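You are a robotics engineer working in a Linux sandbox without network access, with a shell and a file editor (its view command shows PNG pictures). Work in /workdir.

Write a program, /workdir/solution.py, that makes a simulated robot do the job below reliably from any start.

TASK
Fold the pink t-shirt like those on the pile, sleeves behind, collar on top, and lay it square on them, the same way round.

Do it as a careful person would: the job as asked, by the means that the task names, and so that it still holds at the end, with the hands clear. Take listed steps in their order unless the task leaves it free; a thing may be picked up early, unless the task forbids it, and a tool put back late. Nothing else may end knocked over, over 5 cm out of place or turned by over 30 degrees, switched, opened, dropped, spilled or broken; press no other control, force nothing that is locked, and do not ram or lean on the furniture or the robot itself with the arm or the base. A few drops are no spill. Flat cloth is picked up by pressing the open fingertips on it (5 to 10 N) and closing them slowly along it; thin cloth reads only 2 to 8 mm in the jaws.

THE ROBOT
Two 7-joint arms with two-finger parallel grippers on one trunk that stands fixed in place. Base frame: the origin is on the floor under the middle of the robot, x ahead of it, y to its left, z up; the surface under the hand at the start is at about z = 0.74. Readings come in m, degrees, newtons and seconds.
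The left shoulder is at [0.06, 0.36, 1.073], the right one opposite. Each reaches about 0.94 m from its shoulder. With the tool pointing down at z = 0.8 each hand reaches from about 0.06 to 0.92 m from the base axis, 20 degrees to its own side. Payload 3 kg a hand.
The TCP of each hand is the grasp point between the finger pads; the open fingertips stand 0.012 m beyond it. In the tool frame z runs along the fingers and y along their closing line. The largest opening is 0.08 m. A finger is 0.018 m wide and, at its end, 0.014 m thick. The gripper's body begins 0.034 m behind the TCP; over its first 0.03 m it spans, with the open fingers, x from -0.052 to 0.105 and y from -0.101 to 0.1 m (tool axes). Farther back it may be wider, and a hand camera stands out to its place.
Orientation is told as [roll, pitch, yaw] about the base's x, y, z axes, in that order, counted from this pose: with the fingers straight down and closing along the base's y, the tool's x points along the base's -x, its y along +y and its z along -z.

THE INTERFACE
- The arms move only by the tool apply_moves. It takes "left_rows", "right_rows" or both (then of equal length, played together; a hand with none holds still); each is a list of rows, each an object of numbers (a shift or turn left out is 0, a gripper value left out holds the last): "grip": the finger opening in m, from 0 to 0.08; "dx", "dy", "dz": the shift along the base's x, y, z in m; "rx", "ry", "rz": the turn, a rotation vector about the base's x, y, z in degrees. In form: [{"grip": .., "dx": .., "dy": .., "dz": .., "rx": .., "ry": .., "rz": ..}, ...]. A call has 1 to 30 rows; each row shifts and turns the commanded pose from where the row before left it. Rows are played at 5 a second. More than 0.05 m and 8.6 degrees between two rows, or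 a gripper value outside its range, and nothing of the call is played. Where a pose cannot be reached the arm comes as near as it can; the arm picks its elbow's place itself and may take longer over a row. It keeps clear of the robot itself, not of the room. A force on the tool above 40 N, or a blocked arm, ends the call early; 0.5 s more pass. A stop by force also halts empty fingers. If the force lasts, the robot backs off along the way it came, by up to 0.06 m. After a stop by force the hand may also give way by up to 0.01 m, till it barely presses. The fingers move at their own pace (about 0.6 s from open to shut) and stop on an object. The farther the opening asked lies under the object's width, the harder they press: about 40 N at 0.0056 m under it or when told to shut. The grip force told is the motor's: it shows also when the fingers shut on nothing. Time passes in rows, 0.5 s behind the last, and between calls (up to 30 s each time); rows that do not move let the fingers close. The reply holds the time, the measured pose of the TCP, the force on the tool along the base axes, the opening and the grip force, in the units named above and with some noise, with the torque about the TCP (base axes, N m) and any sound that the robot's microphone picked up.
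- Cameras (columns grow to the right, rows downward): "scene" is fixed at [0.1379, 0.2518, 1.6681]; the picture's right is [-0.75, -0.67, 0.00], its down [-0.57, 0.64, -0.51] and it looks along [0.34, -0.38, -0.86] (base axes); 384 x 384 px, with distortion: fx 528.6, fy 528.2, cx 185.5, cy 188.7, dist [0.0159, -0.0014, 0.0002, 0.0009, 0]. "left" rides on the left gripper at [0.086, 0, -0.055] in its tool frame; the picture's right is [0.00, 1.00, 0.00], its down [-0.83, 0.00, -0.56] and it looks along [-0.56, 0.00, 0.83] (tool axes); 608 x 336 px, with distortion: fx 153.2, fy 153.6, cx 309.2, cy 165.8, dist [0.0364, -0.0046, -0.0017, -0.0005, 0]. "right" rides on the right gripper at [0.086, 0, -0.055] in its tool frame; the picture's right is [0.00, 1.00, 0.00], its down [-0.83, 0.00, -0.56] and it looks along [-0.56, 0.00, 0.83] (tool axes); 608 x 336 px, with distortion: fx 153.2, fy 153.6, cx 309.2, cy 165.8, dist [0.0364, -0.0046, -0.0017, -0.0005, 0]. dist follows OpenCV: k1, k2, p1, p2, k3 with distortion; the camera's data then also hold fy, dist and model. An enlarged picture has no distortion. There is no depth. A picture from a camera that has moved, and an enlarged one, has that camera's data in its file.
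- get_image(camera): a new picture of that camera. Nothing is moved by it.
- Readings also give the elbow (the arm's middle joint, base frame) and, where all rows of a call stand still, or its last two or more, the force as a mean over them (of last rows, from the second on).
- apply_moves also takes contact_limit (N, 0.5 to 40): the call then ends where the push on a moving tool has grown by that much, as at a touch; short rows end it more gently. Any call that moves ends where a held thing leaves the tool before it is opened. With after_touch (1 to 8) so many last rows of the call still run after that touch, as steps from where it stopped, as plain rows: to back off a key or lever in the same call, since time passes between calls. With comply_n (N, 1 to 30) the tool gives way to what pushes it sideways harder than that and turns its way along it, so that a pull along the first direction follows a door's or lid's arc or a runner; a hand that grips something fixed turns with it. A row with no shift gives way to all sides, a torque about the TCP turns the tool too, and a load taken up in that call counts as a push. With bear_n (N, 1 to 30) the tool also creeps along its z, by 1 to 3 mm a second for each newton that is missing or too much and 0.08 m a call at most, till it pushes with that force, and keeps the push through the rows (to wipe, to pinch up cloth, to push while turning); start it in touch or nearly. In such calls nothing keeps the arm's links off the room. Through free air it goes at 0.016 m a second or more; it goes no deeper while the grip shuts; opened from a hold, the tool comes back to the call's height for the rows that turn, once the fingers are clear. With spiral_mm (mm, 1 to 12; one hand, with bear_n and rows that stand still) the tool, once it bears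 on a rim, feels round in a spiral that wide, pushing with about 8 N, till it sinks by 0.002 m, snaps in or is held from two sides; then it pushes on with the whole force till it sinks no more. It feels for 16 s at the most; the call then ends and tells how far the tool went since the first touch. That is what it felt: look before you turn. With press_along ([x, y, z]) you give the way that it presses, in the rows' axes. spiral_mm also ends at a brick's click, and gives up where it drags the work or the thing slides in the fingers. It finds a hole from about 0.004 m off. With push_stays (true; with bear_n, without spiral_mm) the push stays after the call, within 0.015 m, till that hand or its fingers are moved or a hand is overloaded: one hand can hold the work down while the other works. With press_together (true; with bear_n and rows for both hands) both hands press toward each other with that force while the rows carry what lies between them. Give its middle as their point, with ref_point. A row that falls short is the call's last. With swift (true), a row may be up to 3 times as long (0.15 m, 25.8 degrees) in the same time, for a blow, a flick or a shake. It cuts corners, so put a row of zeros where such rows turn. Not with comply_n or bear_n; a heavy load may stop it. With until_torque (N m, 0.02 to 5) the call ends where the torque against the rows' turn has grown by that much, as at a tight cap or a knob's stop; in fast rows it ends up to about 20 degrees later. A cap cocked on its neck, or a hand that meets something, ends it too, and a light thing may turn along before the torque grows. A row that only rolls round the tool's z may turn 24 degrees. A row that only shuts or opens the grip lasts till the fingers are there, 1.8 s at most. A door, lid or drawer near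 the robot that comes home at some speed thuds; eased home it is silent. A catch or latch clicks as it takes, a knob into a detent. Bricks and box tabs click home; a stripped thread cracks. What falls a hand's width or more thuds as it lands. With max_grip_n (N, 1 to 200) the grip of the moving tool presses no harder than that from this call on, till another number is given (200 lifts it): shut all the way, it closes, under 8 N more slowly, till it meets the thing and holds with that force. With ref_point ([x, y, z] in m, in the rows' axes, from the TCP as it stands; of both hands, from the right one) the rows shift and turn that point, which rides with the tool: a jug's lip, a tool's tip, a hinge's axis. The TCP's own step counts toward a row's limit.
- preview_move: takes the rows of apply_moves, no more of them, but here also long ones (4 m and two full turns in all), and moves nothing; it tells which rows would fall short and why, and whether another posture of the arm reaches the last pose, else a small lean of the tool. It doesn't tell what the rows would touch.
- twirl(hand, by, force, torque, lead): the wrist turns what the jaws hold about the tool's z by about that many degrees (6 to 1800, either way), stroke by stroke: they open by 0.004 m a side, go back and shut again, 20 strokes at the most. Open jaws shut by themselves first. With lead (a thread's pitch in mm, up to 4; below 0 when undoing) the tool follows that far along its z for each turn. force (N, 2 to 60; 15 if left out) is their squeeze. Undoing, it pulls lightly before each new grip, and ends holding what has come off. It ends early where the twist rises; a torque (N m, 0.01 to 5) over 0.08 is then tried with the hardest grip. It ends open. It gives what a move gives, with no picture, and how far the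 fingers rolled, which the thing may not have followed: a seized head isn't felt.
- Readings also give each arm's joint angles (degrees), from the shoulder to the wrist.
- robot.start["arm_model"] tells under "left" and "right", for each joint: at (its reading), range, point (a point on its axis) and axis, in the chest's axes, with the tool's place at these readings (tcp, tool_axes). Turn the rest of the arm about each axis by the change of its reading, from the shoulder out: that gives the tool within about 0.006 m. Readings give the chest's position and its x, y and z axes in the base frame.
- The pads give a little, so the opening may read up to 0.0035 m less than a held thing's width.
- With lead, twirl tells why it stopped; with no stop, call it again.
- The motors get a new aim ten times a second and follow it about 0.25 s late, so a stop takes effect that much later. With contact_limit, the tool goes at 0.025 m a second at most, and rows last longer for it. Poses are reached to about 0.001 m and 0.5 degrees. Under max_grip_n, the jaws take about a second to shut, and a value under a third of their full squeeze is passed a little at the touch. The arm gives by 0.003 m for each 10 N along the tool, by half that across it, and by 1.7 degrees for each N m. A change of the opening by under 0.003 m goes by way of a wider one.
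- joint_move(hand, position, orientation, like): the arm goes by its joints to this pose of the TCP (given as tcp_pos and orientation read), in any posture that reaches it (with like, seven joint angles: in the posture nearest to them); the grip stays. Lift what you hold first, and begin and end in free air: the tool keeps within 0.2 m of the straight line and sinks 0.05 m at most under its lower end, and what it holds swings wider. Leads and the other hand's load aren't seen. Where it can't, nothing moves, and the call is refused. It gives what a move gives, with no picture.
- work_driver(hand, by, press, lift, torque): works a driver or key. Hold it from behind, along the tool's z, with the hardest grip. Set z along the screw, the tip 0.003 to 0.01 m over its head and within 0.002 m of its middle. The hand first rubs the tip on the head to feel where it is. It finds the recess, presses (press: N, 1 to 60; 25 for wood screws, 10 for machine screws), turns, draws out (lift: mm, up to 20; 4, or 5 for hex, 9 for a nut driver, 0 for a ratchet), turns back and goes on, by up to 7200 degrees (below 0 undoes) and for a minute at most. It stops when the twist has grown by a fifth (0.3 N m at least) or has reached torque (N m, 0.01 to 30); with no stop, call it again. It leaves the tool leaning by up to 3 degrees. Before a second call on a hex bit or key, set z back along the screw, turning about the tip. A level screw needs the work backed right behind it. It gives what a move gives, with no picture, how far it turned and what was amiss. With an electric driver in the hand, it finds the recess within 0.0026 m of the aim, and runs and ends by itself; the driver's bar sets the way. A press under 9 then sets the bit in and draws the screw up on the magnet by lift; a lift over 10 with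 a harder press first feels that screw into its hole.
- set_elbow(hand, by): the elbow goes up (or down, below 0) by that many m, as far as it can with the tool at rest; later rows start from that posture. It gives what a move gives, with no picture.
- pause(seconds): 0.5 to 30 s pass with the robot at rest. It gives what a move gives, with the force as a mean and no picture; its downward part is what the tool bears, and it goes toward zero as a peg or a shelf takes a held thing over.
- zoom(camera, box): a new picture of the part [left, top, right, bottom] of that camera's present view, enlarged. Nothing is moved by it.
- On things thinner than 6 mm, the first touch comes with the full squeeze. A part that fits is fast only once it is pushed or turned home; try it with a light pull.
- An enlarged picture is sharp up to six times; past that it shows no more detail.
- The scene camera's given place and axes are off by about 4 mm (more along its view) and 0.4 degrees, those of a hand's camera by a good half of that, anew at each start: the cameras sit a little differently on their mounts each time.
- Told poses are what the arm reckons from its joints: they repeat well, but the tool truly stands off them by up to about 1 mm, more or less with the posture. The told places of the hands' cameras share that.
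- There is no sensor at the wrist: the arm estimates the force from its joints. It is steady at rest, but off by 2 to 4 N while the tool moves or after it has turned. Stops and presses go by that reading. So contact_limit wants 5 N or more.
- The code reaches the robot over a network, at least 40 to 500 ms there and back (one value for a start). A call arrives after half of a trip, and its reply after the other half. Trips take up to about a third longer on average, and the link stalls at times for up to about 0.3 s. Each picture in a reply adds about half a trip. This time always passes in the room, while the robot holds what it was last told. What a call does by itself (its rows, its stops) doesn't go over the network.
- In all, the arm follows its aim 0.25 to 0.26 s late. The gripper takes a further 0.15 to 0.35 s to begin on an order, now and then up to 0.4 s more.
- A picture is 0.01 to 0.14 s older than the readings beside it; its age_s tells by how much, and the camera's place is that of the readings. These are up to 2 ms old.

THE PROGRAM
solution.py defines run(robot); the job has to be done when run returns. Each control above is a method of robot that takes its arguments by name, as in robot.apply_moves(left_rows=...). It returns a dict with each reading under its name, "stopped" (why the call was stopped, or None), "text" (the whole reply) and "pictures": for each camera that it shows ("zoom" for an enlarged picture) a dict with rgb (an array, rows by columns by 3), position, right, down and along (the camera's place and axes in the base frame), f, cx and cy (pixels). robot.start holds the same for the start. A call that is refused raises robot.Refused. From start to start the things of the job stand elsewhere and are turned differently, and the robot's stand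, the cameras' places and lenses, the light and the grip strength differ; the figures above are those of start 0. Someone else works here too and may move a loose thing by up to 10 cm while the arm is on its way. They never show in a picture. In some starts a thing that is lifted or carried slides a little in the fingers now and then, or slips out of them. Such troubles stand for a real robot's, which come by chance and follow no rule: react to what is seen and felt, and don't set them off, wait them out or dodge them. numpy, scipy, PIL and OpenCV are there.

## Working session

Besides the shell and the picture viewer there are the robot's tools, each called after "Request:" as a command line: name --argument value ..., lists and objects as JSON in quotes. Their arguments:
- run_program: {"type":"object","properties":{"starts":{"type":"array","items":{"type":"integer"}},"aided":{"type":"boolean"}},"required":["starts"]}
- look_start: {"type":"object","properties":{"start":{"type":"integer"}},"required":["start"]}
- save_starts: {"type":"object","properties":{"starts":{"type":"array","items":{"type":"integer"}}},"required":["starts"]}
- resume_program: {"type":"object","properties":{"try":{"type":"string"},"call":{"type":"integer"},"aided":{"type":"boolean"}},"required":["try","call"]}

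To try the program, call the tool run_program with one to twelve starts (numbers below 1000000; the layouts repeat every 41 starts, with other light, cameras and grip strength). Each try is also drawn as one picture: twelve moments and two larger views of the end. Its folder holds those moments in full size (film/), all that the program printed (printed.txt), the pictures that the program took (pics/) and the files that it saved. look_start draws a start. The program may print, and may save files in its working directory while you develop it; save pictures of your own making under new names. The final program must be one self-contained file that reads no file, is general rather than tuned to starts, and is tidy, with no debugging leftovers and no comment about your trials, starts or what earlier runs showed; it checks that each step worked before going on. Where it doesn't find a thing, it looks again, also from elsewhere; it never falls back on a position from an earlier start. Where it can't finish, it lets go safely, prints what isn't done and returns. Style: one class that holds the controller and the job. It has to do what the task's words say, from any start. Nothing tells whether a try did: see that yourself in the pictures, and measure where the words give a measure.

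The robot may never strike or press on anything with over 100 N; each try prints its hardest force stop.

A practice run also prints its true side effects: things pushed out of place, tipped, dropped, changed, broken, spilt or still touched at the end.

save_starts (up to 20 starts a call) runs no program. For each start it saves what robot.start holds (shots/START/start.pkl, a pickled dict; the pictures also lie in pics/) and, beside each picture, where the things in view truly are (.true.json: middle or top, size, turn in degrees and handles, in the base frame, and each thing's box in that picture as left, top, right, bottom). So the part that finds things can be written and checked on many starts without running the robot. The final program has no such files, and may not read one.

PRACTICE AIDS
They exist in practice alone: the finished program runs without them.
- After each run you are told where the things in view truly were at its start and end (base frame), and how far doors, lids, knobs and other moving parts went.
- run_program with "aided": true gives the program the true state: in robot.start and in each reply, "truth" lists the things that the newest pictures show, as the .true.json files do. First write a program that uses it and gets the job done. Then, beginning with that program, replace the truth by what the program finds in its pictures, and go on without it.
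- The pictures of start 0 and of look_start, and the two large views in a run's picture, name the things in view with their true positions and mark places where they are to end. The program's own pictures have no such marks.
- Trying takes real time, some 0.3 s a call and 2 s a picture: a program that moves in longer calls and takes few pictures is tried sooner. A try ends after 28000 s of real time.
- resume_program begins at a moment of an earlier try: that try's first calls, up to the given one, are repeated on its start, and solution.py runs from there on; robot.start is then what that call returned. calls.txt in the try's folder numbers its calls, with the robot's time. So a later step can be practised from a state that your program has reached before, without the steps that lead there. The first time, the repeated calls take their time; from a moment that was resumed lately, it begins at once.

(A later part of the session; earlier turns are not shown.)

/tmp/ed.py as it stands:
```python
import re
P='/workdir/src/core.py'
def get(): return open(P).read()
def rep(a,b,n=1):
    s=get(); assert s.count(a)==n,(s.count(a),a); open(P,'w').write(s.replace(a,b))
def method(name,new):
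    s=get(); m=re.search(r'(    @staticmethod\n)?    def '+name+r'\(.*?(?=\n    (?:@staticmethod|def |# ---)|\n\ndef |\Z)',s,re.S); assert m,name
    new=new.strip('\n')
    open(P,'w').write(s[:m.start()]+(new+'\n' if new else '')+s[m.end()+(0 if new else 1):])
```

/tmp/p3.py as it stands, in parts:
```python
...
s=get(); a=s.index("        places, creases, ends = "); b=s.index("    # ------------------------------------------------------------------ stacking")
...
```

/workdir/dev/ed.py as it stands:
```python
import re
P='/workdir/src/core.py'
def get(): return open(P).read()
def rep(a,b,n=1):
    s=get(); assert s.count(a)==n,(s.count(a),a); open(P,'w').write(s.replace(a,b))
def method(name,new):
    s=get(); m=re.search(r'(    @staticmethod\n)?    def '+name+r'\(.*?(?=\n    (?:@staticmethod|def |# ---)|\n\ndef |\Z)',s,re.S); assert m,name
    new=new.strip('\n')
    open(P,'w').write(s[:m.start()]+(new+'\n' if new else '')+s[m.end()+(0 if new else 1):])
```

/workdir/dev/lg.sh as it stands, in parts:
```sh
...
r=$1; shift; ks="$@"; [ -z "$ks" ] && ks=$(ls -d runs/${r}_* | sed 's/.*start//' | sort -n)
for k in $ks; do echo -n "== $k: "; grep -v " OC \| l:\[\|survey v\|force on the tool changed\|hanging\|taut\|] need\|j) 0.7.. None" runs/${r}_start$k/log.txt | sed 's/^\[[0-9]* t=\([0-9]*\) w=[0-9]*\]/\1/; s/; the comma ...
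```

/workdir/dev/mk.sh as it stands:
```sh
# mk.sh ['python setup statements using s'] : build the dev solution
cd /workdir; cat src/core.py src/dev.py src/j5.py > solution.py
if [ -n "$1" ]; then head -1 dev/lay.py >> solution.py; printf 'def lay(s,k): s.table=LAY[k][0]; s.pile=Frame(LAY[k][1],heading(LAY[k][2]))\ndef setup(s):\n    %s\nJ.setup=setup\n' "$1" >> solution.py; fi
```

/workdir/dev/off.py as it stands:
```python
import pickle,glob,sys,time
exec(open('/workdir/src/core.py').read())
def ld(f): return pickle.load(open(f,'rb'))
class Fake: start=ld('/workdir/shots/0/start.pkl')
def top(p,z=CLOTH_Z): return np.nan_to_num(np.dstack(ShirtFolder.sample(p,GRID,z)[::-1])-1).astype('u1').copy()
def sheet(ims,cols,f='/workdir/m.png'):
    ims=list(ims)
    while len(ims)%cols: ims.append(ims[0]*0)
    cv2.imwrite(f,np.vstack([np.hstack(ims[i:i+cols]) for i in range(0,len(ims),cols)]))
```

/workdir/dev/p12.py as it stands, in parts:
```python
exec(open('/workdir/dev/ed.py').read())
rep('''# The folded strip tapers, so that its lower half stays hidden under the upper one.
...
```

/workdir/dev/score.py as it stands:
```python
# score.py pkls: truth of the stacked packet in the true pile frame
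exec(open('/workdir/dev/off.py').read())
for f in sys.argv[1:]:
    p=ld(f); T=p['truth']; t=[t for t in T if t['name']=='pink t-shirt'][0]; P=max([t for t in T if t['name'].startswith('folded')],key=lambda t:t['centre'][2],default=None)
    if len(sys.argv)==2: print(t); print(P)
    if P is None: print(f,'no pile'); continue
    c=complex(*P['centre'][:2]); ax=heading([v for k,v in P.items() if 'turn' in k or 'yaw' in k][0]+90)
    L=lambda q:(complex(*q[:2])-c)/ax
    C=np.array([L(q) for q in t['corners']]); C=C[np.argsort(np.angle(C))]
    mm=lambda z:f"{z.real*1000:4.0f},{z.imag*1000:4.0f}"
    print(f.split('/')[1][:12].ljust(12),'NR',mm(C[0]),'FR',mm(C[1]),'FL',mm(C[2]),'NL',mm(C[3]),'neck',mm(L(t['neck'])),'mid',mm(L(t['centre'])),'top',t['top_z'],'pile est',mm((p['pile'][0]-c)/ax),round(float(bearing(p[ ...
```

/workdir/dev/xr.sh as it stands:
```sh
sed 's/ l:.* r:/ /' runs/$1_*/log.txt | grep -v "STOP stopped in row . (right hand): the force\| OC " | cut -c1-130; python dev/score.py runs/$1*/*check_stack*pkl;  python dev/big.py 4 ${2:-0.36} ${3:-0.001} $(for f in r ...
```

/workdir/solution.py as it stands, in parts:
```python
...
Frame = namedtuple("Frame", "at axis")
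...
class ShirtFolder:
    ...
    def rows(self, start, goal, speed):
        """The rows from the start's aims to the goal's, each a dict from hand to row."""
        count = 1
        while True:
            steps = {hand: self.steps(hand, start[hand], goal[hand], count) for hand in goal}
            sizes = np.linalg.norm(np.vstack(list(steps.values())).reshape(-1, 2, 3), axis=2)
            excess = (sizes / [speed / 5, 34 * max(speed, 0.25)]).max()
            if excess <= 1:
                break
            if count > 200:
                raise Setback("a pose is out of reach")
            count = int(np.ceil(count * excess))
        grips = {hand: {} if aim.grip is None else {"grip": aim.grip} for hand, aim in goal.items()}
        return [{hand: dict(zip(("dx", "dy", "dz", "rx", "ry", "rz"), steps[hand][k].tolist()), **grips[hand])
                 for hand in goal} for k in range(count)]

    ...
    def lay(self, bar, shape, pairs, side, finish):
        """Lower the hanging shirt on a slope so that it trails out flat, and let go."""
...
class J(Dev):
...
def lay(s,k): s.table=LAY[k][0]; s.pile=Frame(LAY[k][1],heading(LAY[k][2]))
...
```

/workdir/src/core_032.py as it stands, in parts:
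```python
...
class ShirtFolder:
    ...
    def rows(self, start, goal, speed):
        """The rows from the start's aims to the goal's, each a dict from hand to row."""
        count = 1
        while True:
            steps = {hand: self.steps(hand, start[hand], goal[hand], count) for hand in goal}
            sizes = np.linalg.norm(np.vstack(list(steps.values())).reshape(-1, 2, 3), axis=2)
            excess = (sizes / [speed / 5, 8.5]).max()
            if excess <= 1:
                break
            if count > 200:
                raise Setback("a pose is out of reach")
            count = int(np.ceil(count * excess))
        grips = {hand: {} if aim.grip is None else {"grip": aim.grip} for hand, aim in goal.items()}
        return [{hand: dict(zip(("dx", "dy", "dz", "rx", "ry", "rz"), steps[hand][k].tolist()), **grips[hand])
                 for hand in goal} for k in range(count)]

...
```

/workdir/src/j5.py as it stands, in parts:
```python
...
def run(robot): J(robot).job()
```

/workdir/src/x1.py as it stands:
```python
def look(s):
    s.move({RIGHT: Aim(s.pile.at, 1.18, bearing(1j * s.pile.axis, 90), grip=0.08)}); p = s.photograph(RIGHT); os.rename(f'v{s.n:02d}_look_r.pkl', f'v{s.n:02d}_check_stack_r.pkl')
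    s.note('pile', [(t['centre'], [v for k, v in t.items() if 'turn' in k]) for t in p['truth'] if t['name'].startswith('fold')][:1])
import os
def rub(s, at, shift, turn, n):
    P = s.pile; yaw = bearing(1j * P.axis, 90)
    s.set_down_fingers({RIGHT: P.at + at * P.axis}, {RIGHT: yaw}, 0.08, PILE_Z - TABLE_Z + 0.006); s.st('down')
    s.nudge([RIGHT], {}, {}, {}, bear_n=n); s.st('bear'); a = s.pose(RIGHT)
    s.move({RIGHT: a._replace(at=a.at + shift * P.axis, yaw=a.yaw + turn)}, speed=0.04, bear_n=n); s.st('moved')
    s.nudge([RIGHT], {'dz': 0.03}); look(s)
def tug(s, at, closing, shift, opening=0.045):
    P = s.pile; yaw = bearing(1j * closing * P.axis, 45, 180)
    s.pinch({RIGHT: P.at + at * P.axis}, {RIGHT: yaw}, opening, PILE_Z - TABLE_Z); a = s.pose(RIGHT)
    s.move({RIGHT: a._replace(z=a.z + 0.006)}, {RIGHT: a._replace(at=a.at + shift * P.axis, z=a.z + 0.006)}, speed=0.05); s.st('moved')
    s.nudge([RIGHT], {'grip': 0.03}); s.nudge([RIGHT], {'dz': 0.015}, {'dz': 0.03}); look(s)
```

View /workdir/m.png

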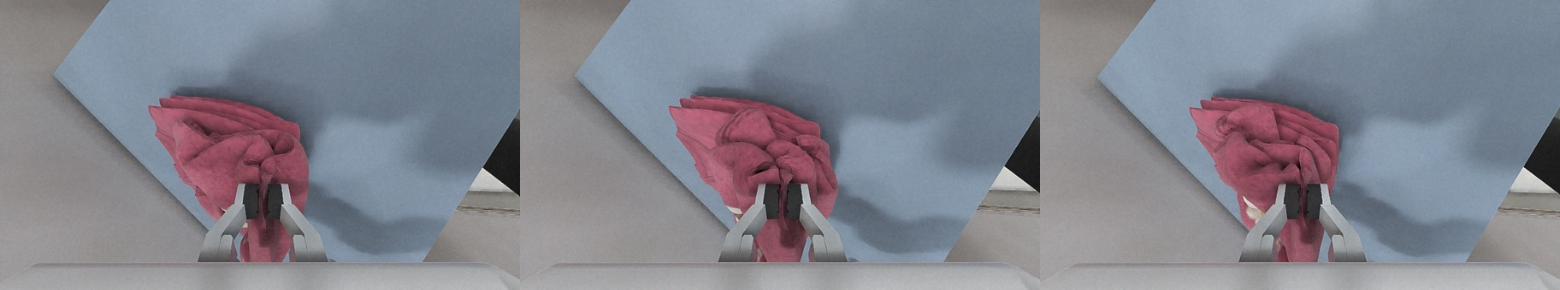

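```bash
cd /workdir && cat > /tmp/e.py <<'EOF'
exec(open('/workdir/dev/ed.py').read())
rep("(sizes / [speed / 5, 34 * max(speed, 0.25)])","(sizes / [speed / 5, 8.5])")
EOF
python /tmp/e.py; sed -i "s/if 'turn' in k\]) for t in p\['truth'\] if t\['name'\].startswith('fold')\]\[:1\])/if 'yaw' in k]) for t in p['truth'] if t['name'].startswith('fold')])/" src/x1.py; cat > src/x2.py <<'EOF'
def job(s):
    lay(s, 25); P = s.pile
    rub(s, 0, -0.04 + 0.04j, 0, 20); s.pile = Frame(P.at - 0.04 + 0.04j, P.axis)
    rub(s, 0, 0.04 - 0.04j, 0, 14); s.pile = P
    rub(s, 0, -0.04 + 0.04j, 20, 20)
J.job = job
EOF
bash dev/mk.sh 'pass'; cat src/x1.py src/x2.py >> solution.py
```

```text
(no output)
```

Request:
resume_program --try "032_start25" --call 88 --aided true

```text
start 25: the program ran to its end; ended at 238 s after 21 calls; force stops 0; side effects: none; picture: runs/036_start25/film.png
truly, at the start (base frame, m): pink t-shirt middle [0.626, 0.021, 0.765], its own corners (two of the hem, then the upper outer ends) [[0.547, -0.011, 0.742], [0.637, -0.01, 0.754], [0.569, 0.106, 0.741], [0.639, -0.052, 0.741]], the middle of its top edge [0.656, 0.127, 0.743], 19% lying open; folded pink t-shirt middle [0.639, -0.418, 0.792], turned -90.0 degrees; folded pink t-shirt middle [0.644, -0.424, 0.771], turned -89.0 degrees; folded pink t-shirt middle [0.647, -0.42, 0.75], turned -92.0 degrees
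truly, at the end (base frame, m): pink t-shirt middle [0.606, -0.376, 0.815], its own corners (two of the hem, then the upper outer ends) [[0.69, -0.289, 0.802], [0.696, -0.388, 0.812], [0.638, -0.33, 0.825], [0.579, -0.307, 0.818]], the middle of its top edge [0.717, -0.329, 0.805], 27% lying open; folded pink t-shirt middle [0.631, -0.407, 0.792], turned -81.0 degrees; folded pink t-shirt middle [0.638, -0.408, 0.771], turned -80.0 degrees; folded pink t-shirt middle [0.643, -0.402, 0.75], turned -83.0 degrees
```

```bash
cd /workdir; bash dev/xr.sh 036 0.4 0.0011
```

```text
[2 t=212 w=21] down [0.6357,-0.4172,0.8231] [0,0,91] q[-32,25,-23,34] F[-1,0,2] o=0.0794
[3 t=213 w=32] bear [0.6362,-0.4174,0.821] [0,0,91] q[-31,25,-23,34] F[-4,1,18] o=0.0794
[4 t=216 w=59] moved [0.599,-0.3802,0.8195] [-1,0,91] q[-29,25,-24,28] F[2,-4,22] o=0.0797
[7 t=218 w=72] pile [([0.62, -0.401, 0.792], [-89.0]), ([0.626, -0.406, 0.771], [-88.0]), ([0.628, -0.403, 0.75], [-91.0])]
[9 t=222 w=85] down [0.5954,-0.3774,0.8215] [0,0,91] q[-30,26,-23,29] F[-1,-1,5] o=0.0794
[10 t=223 w=96] bear [0.5957,-0.3776,0.8202] [0,0,91] q[-30,26,-23,28] F[-3,0,14] o=0.0794
[11 t=225 w=117] moved [0.6362,-0.4137,0.8197] [-1,0,91] q[-31,24,-23,32] F[-6,3,13] o=0.079
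[14 t=228 w=129] pile [([0.654, -0.432, 0.792], [-90.0]), ([0.66, -0.438, 0.771], [-88.0]), ([0.662, -0.434, 0.75], [-91.0])]
[16 t=232 w=139] down [0.635,-0.4171,0.8212] [0,0,91] q[-30,24,-23,33] F[-2,-1,6] o=0.0794
[17 t=233 w=152] bear [0.6358,-0.4172,0.8198] [-1,0,91] q[-30,24,-23,32] F[-8,-1,18] o=0.0794
[18 t=235 w=185] moved [0.5973,-0.3786,0.8193] [-1,1,111] q[-32,28,-27,29] F[1,-3,17] o=0.0794
[21 t=238 w=203] pile [([0.631, -0.407, 0.792], [-81.0]), ([0.638, -0.408, 0.771], [-80.0]), ([0.643, -0.402, 0.75], [-83.0])]
036_start25  NR -113, -93 FR  108, -57 FL   86, 133 NL -124, 102 neck  104,  34 mid  -16,  20 top 0.845 pile est   15, -16 0.0
036_start25  NR -111, -95 FR  112, -62 FL   85, 135 NL -125,  99 neck  103,  34 mid  -14,  19 top 0.845 pile est  -59,  55 1.0
036_start25  NR -103, -91 FR  113, -26 FL   64, 156 NL -139, 101 neck   97,  64 mid  -20,  35 top 0.841 pile est    2, -11 -8.0
```

View /workdir/m.png

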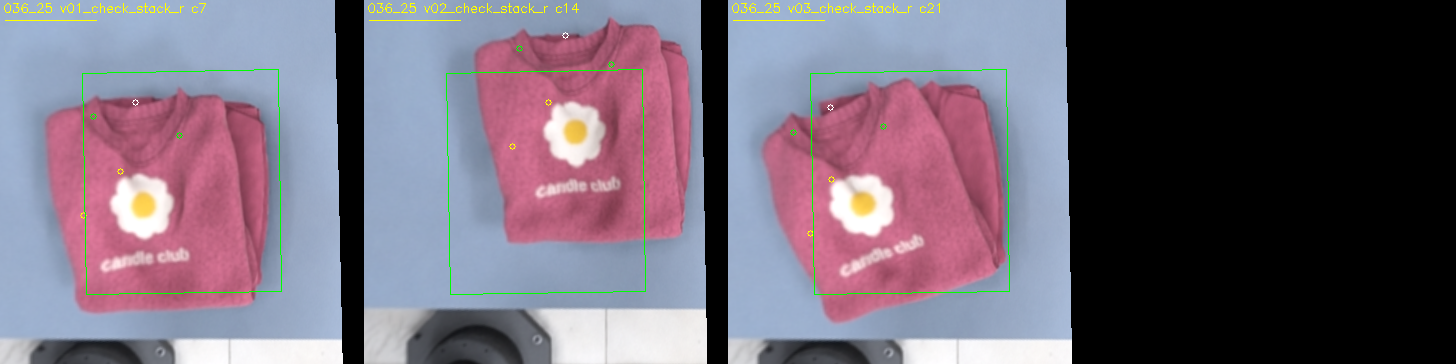

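```bash
cd /workdir && cat > dev/after.py <<'EOF'
# after.py O|L run... : the surveys that follow an opening-out (O) or a side lay (L)
import sys,re,glob
for d in sys.argv[2:]:
    w=False
    for l in open(d+'/log.txt'):
        if '] lay' in l: w=(l.split()[6]=='-1')==(sys.argv[1]=='O')
        m=re.search(r'survey v(\d+)',l)
        if m and w: print(glob.glob(f'{d}/v{m[1]}_*pkl')[0]); w=False
EOF
A() { python dev/after.py O runs/032_start$1 | sed -n "$2p"; }; python dev/big.py 7 0.72 0.0032 $(A 213 3,9) $(A 26 2,8) $(A 214 1,7) $(A 24 2,8) $(A 23 6,12)
```

```text
(no output)
```

View /workdir/m.png

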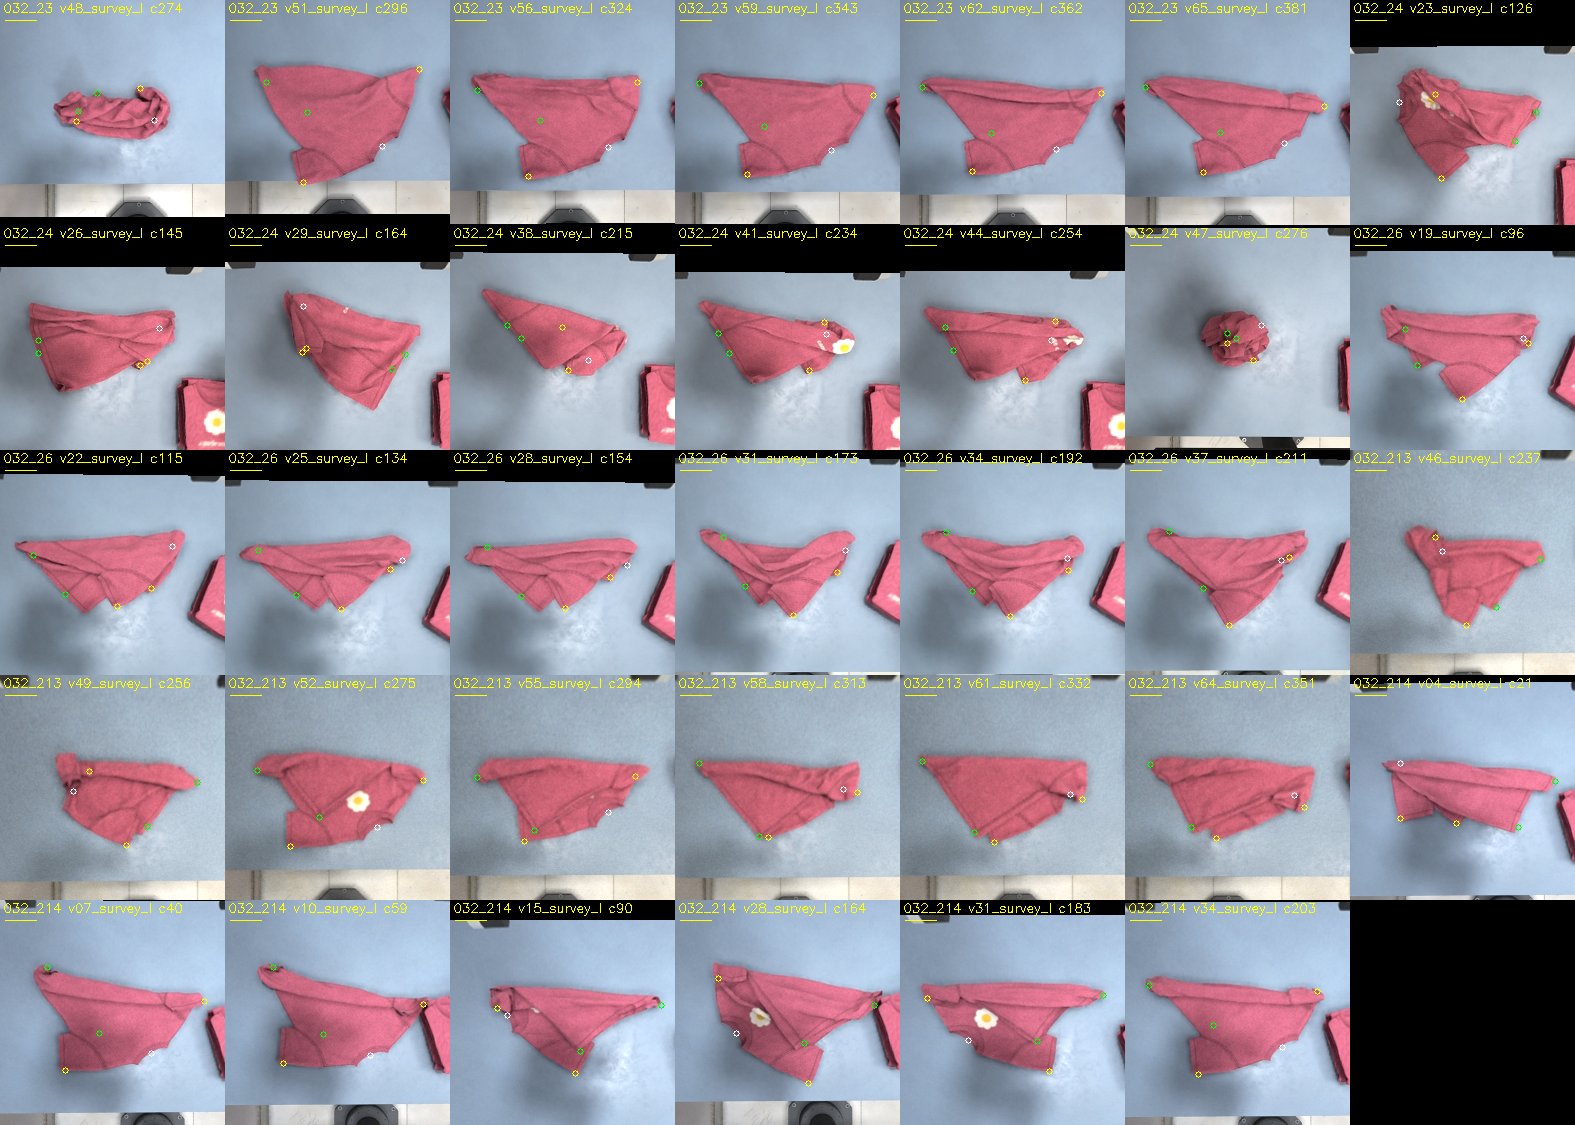

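```bash
cd /workdir && grep -v " OC \|force on the tool" runs/032_start27/log.txt | head -9 | cut -c1-130; grep -v " OC \|force on the tool" runs/032_start214/log.txt | head -7 | cut -c1-150; python dev/big.py 6 0.72 0.0028 runs/032_start{27,20,214}/v0{1,3,4}*pkl runs/032_start{21,22,23}/v04*
```

```text
[3 t=2 w=4] survey v01 area 0.034 table (0.228-0.66j) pile (0.443-0.352j) 10.0
[6 t=10 w=85] pinch l:[0.5855,0.1632,0.7559] [0,0,-31] q[15,5,-7,23] F[-2,0,6] o=0.0024 r:[0.5695,-0.2996,1.2694] [0,13,0] q[6,1,1
[12 t=28 w=363] pinch l:[0.4996,0.3706,0.9801] [0,0,-90] q[6,-7,-2,45] F[1,1,1] o=0.0024 r:[0.4616,0.0374,0.7555] [0,0,77] q[31,12
[15 t=36 w=415] taut 0.399 0.546
[16 t=37 w=421] lay (0.82+0.07j) 80 -1 room 0.007 cloth 0.043 stroke 0.47
[22 t=49 w=472] survey v04 area 0.111 table (0.228-0.66j) pile (0.443-0.352j) 9.0
[25 t=58 w=498] pinch l:[0.6035,0.369,0.7538] [0,0,-111] q[10,-9,13,21] F[2,-1,6] o=0.0029 r:[0.4738,0.0372,0.7549] [0,0,68] q[30,
[27 t=62 w=532] lay (0.38+0.23j) 70 1 room 0.011 cloth 0.066 stroke 0.43
[33 t=76 w=616] survey v06 area 0.173 table (0.228-0.66j) pile (0.443-0.352j) 9.0
[3 t=3 w=5] survey v01 area 0.033 table (0.332-0.552j) pile (0.56-0.195j) 14.0
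[6 t=10 w=81] pinch l:[0.6349,0.2922,0.7562] [0,0,-28] q[3,3,-4,25] F[1,0,6] o=0.0027 r:[0.5696,-0.2992,1.2697] [0,13,0] q[17,-11,2,106] F[0,0,1] o=0.
[12 t=29 w=380] pinch l:[0.502,0.4554,0.9799] [0,0,-90] q[-1,-11,-2,45] F[0,2,-1] o=0.0026 r:[0.4666,0.1191,0.7565] [0,0,80] q[42,7,-10,30] F[-3,0,7] 
[15 t=38 w=443] taut 0.4 0.541
[16 t=38 w=450] lay (0.82+0.21j) 85 -1 room 0.032 cloth 0.024 stroke 0.47
[22 t=52 w=511] survey v04 area 0.082 table (0.332-0.552j) pile (0.56-0.196j) 14.0
[25 t=61 w=548] pinch l:[0.7083,-0.0401,0.758] [0,0,-134] q[28,6,-8,52] F[-1,1,5] o=0.0035 r:[0.5697,-0.2798,1.2707] [0,11,0] q[12,-4,2,104] F[1,-2,1]Traceback (most recent call last):
  File "/workdir/dev/big.py", line 8, in <module>
    p=ld(f); t=[t for t in p['truth'] or [] if t['name']=='pink t-shirt']
  File "<string>", line 3, in ld
_pickle.UnpicklingError: A load persistent id instruction was encountered, but no persistent_load function was specified.
```

View /workdir/m.png

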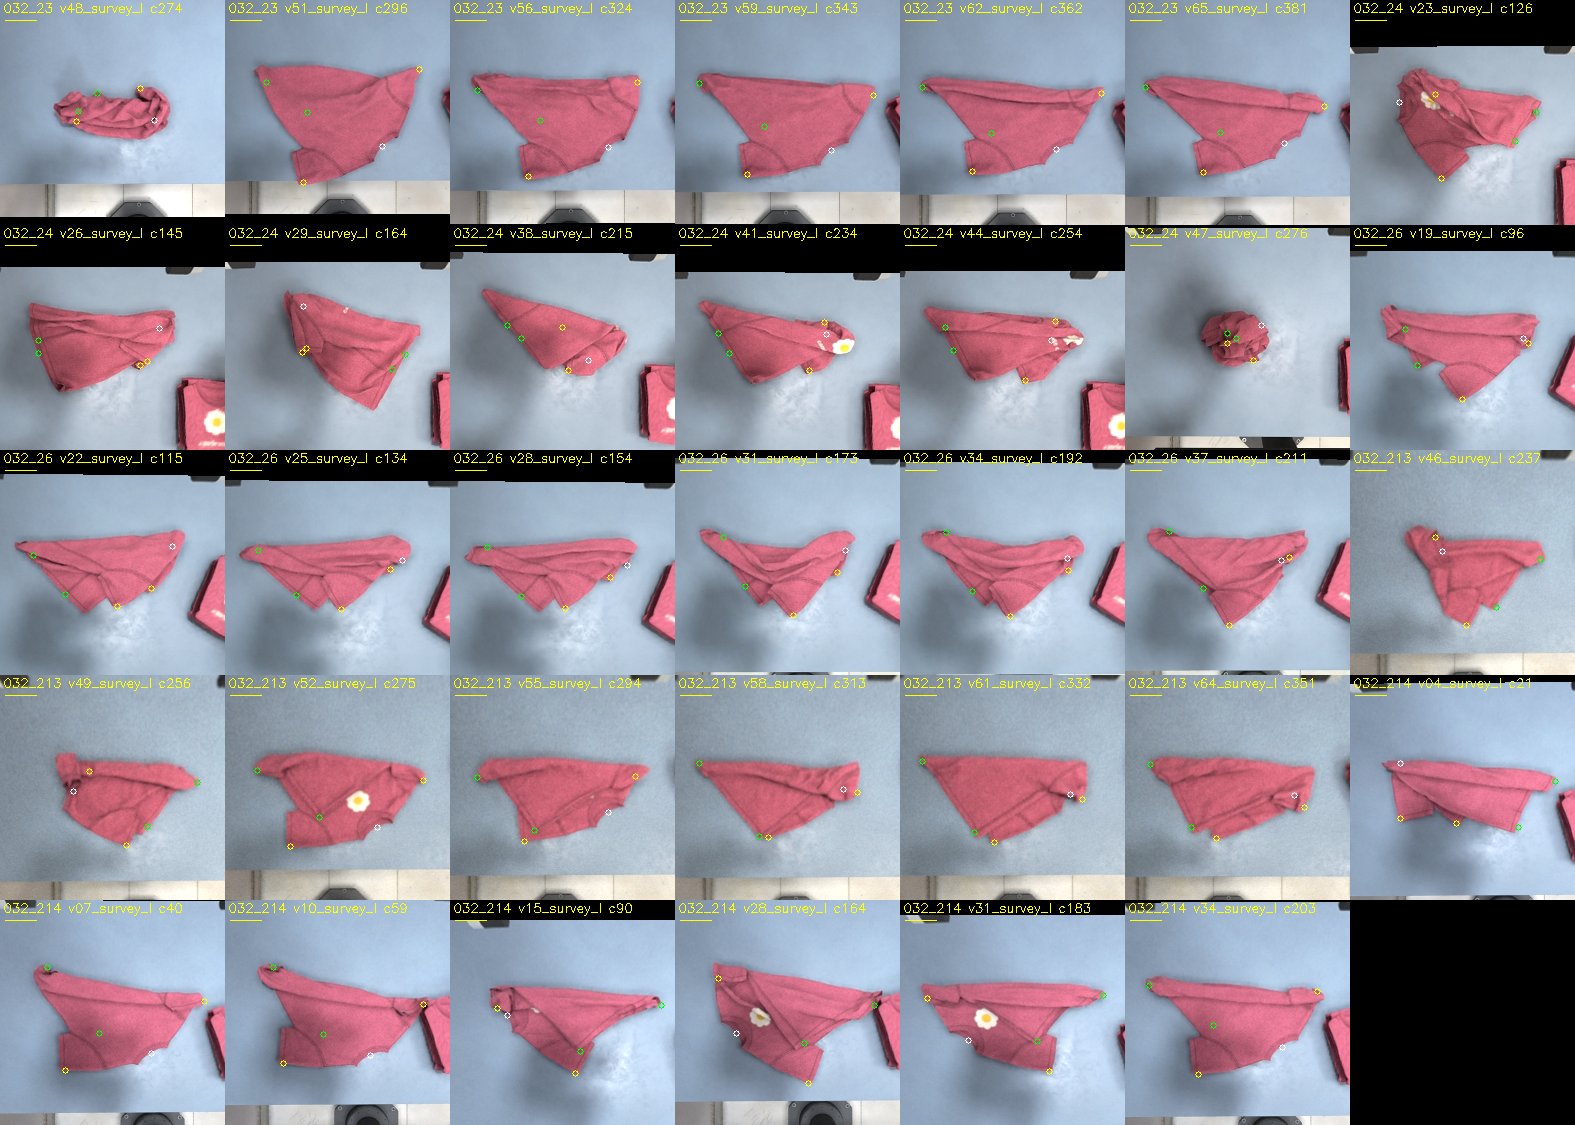

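```bash
cd /workdir && python dev/big.py 6 0.72 0.0028 runs/032_start{27,20,214}/v0{1,3,4}*pkl runs/032_start{21,22,23}/v04*pkl
```

```text
(no output)
```

View /workdir/m.png

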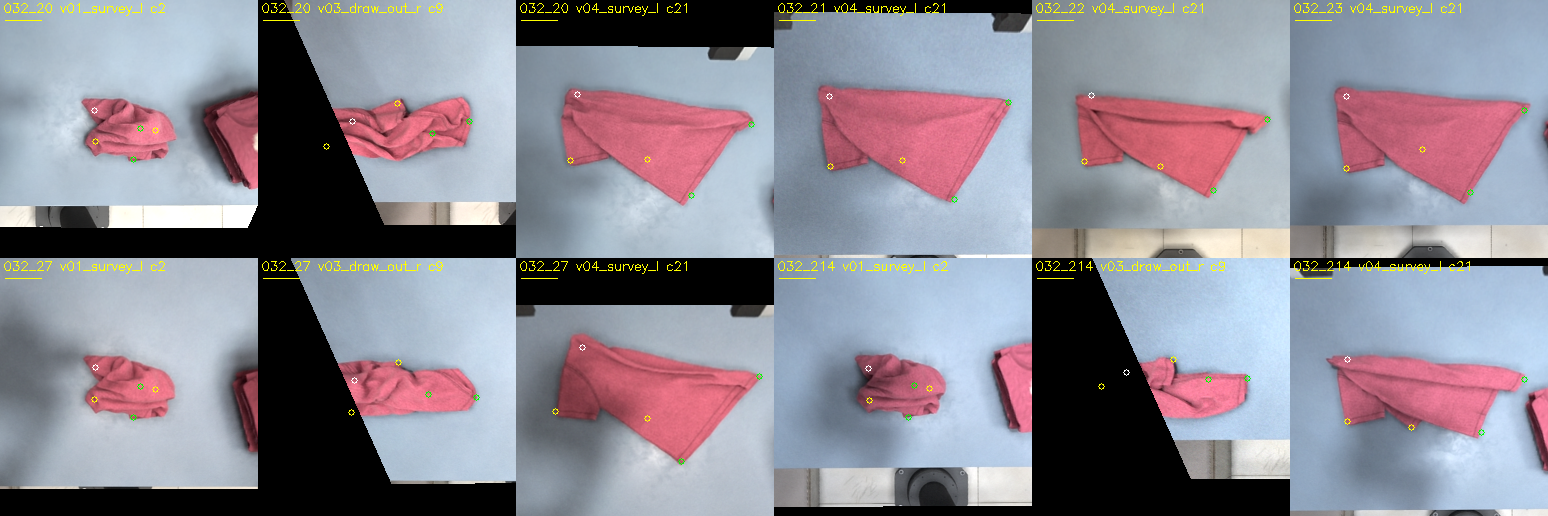

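```bash
cd /workdir && A() { python dev/after.py L runs/032_start$1 | sed -n "$2"; }; python dev/big.py 7 0.72 0.0032 $(A 21 '2p;3p;5p;6p;7p;9p') $(A 26 '2p;3p;5p') $(A 28 '3p;6p') $(A 20 '2,6p') $(A 212 '3p;5p;6p;8p;9p') $(A 214 '2p;4p') $(A 23 '2p;5p') $(A 24 '2,4p')
```

```text
(no output)
```

View /workdir/m.png

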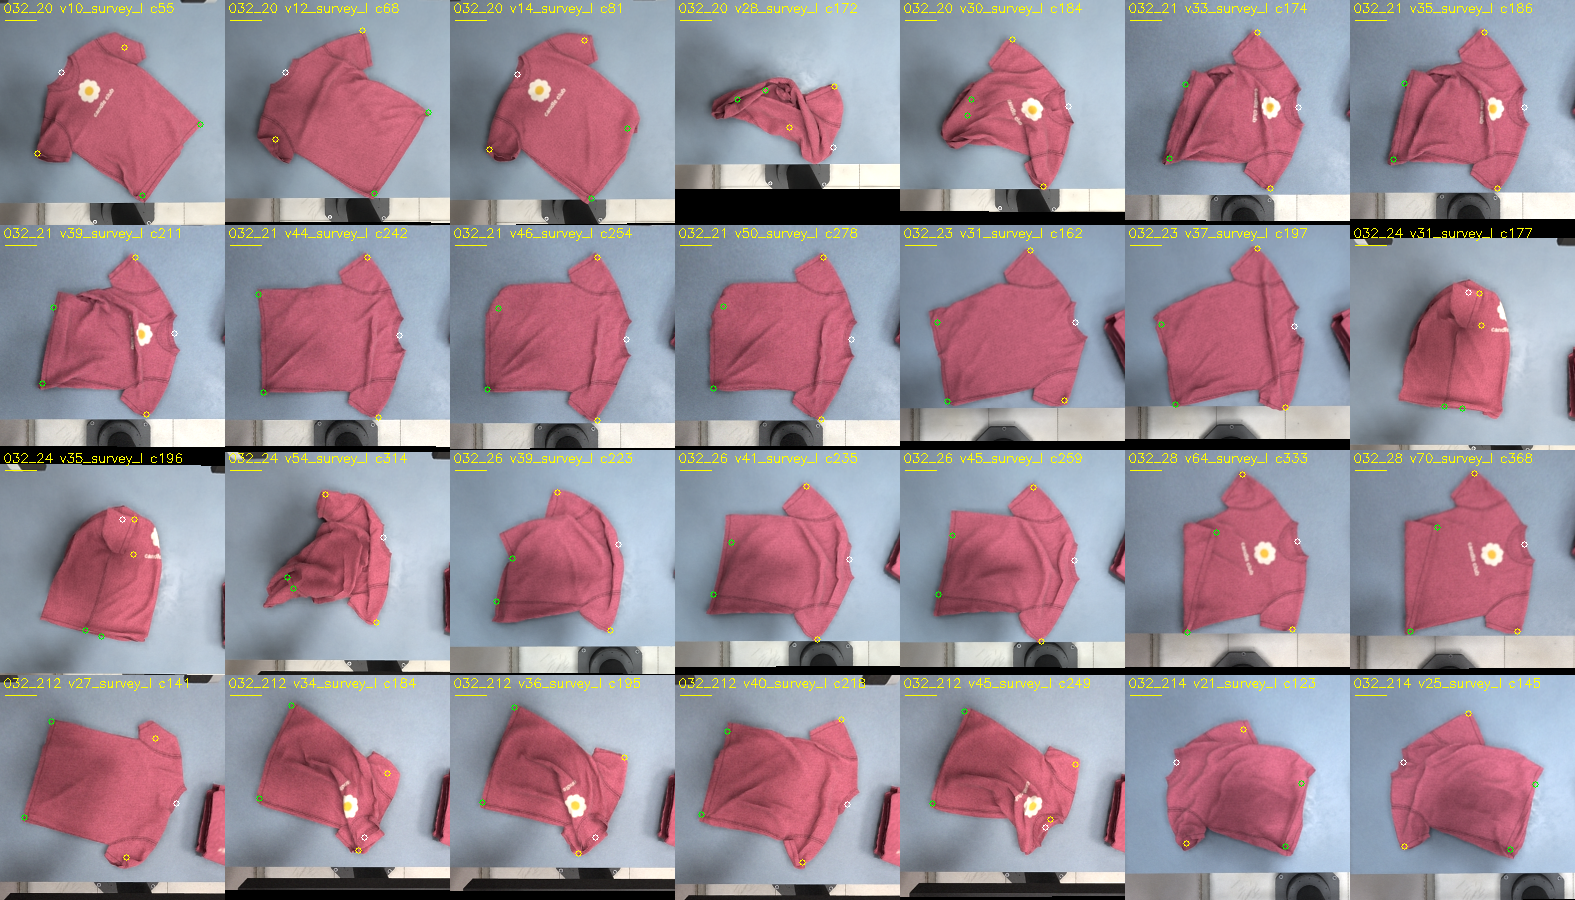

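```bash
cd /workdir && cat > dev/rej.py <<'EOF'
# the survey that led to the first repeated lay / opening-out before any stacking
import sys,re,glob
for d in sys.argv[1:]:
    n=0; info=[]
    for l in open(d+'/log.txt'):
        m=re.search(r'survey v(\d+)',l)
        if m: v=m[1]; info=[]
        if re.search(r'\] (match|faults|edge|box)',l): info.append(re.sub(r'\b0\.','.',l.split('] ',1)[1].strip()))
        if '] stack' in l: break
        if '] lay' in l:
            n+=1
            if n==3 or n==2 and l.split()[6]=='-1':
                print(glob.glob(f'{d}/v{v}_*pkl')[0]); print(d[5:],v,*[i for i in info if not(i.startswith('box') and len(info)>1)],file=sys.stderr); break
EOF
python dev/big.py 6 0.68 0.0026 $(python dev/rej.py runs/029_* runs/03[012]_*)
```

```text
029_start89 14 box (.681+.024j) -13.033 (.25+.232j) .899 (.004+.005j)
029_start90 08 match .875 (1, -1) .01 64.5 False
030_start127 06 match .883 (1, -1) .009 75.0 False
030_start131 19
031_start138 06 match .945 (1, -1) .011 76.5 False
031_start170 06 match .95 (1, -1) .012 73.5 False
031_start171 08 match .924 (1, -1) .008 51.0 False faults [.046+.006j .015+.017j]
031_start173 22
032_start20 08 match .911 (-1,) .011 42.0 False
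032_start214 04
032_start22 10 match .945 (-1,) .01 81.0 False
032_start26 16 box (.581+.111j) -12.977 (.457+.204j) .938 None
```

View /workdir/m.png

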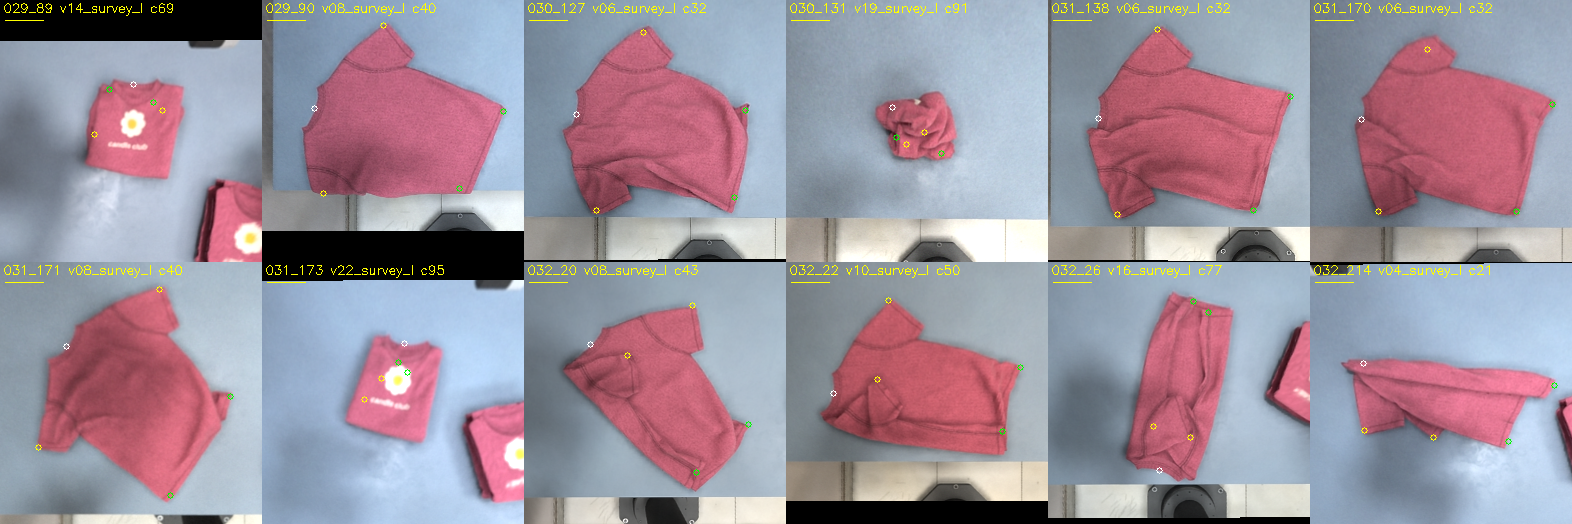

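```bash
cd /workdir && f() { grep -v " OC \|force on the tool\|survey v\|skew" runs/032_start$1/log.txt | grep -m$3 -B$4 "$2" | sed 's/ F\[[^]]*\]//g; s/; the comm.*//; s/ w=[0-9]*//' | cut -c1-175; }; f 26 "STOP.*other arm" 1 2; f 20 "STOP.*other arm" 2 3; f 23 "STOP.*blocked" 3 2; f 25 "STOP.*blocked" 1 2; f 20 "STOP.*blocked" 1 2;  f 24 "joint 4" 1 1; tail -12 runs/032_start212/log.txt | grep -v " OC \|force on\|survey" | cut -c1-150; for k in 20 23 25 26; do python -c "
import json;print(json.load(open('runs/032_start$k/pics/000_scene.json'))['position'])"; done
```

```text
[68 t=158] box (0.61+0.107j) 166.297 (0.482+0.203j) 0.943 None
[71 t=168] pinch l:[0.4355,0.2299,0.7565] [0,-2,-104] q[22,0,20,5] o=0.0048 r:[0.3845,0.0792,0.7562] [0,-2,76] q[37,14,-20,20] o=0.0052
[72 t=169] STOP stopped in row 2 (left hand): the arm was blocked (arm near the other arm)
[269 t=725] need -0.109
[269 t=725] slide (0.013-0.06j) -60.0 0.009 0.01 span 0.329 goal (0.013-0.06j) -60.0 0.009
[277 t=745] box (0.563+0.056j) -150.406 (0.468+0.194j) 0.918 None
[278 t=751] STOP  ['left hand out of reach, approached as far as the arm can: row 17 (row 17: the arm would meet the other arm; short by 0.031 m and 0.0 degrees)']
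[281 t=760] pinch l:[0.3518,0.0226,0.758] [0,-3,-60] q[32,11,-29,7] o=0.0023 r:[0.4187,-0.1071,0.7568] [0,-1,120] q[46,-7,22,10] o=0.008
[282 t=762] STOP  ['left hand out of reach, approached as far as the arm can: row 1 (row 1: the arm would meet the other arm; short by 0.011 m and 0.0 degrees)']
[210 t=498] taut 0.408 0.545
[211 t=499] lay (0.85+0.09j) 85 -1 room 0.048 cloth 0.069 stroke 0.47
[212 t=502] STOP stopped in row 9 (left hand): the arm was blocked
--
[232 t=548] taut 0.402 0.537
[233 t=549] lay (0.85+0.11j) 85 -1 room 0.032 cloth 0.069 stroke 0.47
[234 t=552] STOP stopped in row 7 (left hand): the arm was blocked
--
[265 t=616] taut 0.367 0.57
[266 t=617] lay (0.85+0.09j) 85 -1 room 0.035 cloth 0.069 stroke 0.47
[267 t=621] STOP stopped in row 7 (left hand): the arm was blocked (forearm on something outside)
[154 t=345] taut 0.362 0.518
[155 t=345] lay (0.86+0.09j) 85 -1 room 0.055 cloth 0.085 stroke 0.47
[156 t=349] STOP stopped in row 10 (left hand): the arm was blocked (forearm on something outside)
[132 t=357] taut 0.425 0.536
[133 t=358] lay (0.85+0.03j) 85 -1 room 0.053 cloth 0.067 stroke 0.47
[134 t=361] STOP stopped in row 6 (left hand): the arm was blocked
[93 t=231] SETBACK the shirt did not lie square on the pile
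[99 t=245] STOP  ['left hand out of reach, approached as far as the arm can: row 2 (row 2: joint 4 at its end (1 is at the shoulder); short by 0.01 m and 3.0 degrees)']
[349 t=875 w=5469] skew 0.084
[349 t=875 w=5469] need -0.129
[349 t=875 w=5470] slide 0j 0.0 -0.129 0.01 span 0.329 goal (-0.012-0.02j) -22.5 0.007
[357 t=891 w=5525] box (0.596+0.073j) -166.76 (0.478+0.194j) 0.917 None
[357 t=891 w=5525] skew 0.09
[357 t=891 w=5525] need -0.13
[357 t=891 w=5526] slide1 (-0.025-0.02j) -0.207 0.01 goal (-0.012-0.02j) -22.5 0.005
[0.3904, -0.2478, 1.6798]
[0.5841, 0.2106, 1.6132]
[0.4808, 0.1345, 1.7017]
[0.3979, 0.3274, 1.682]
```

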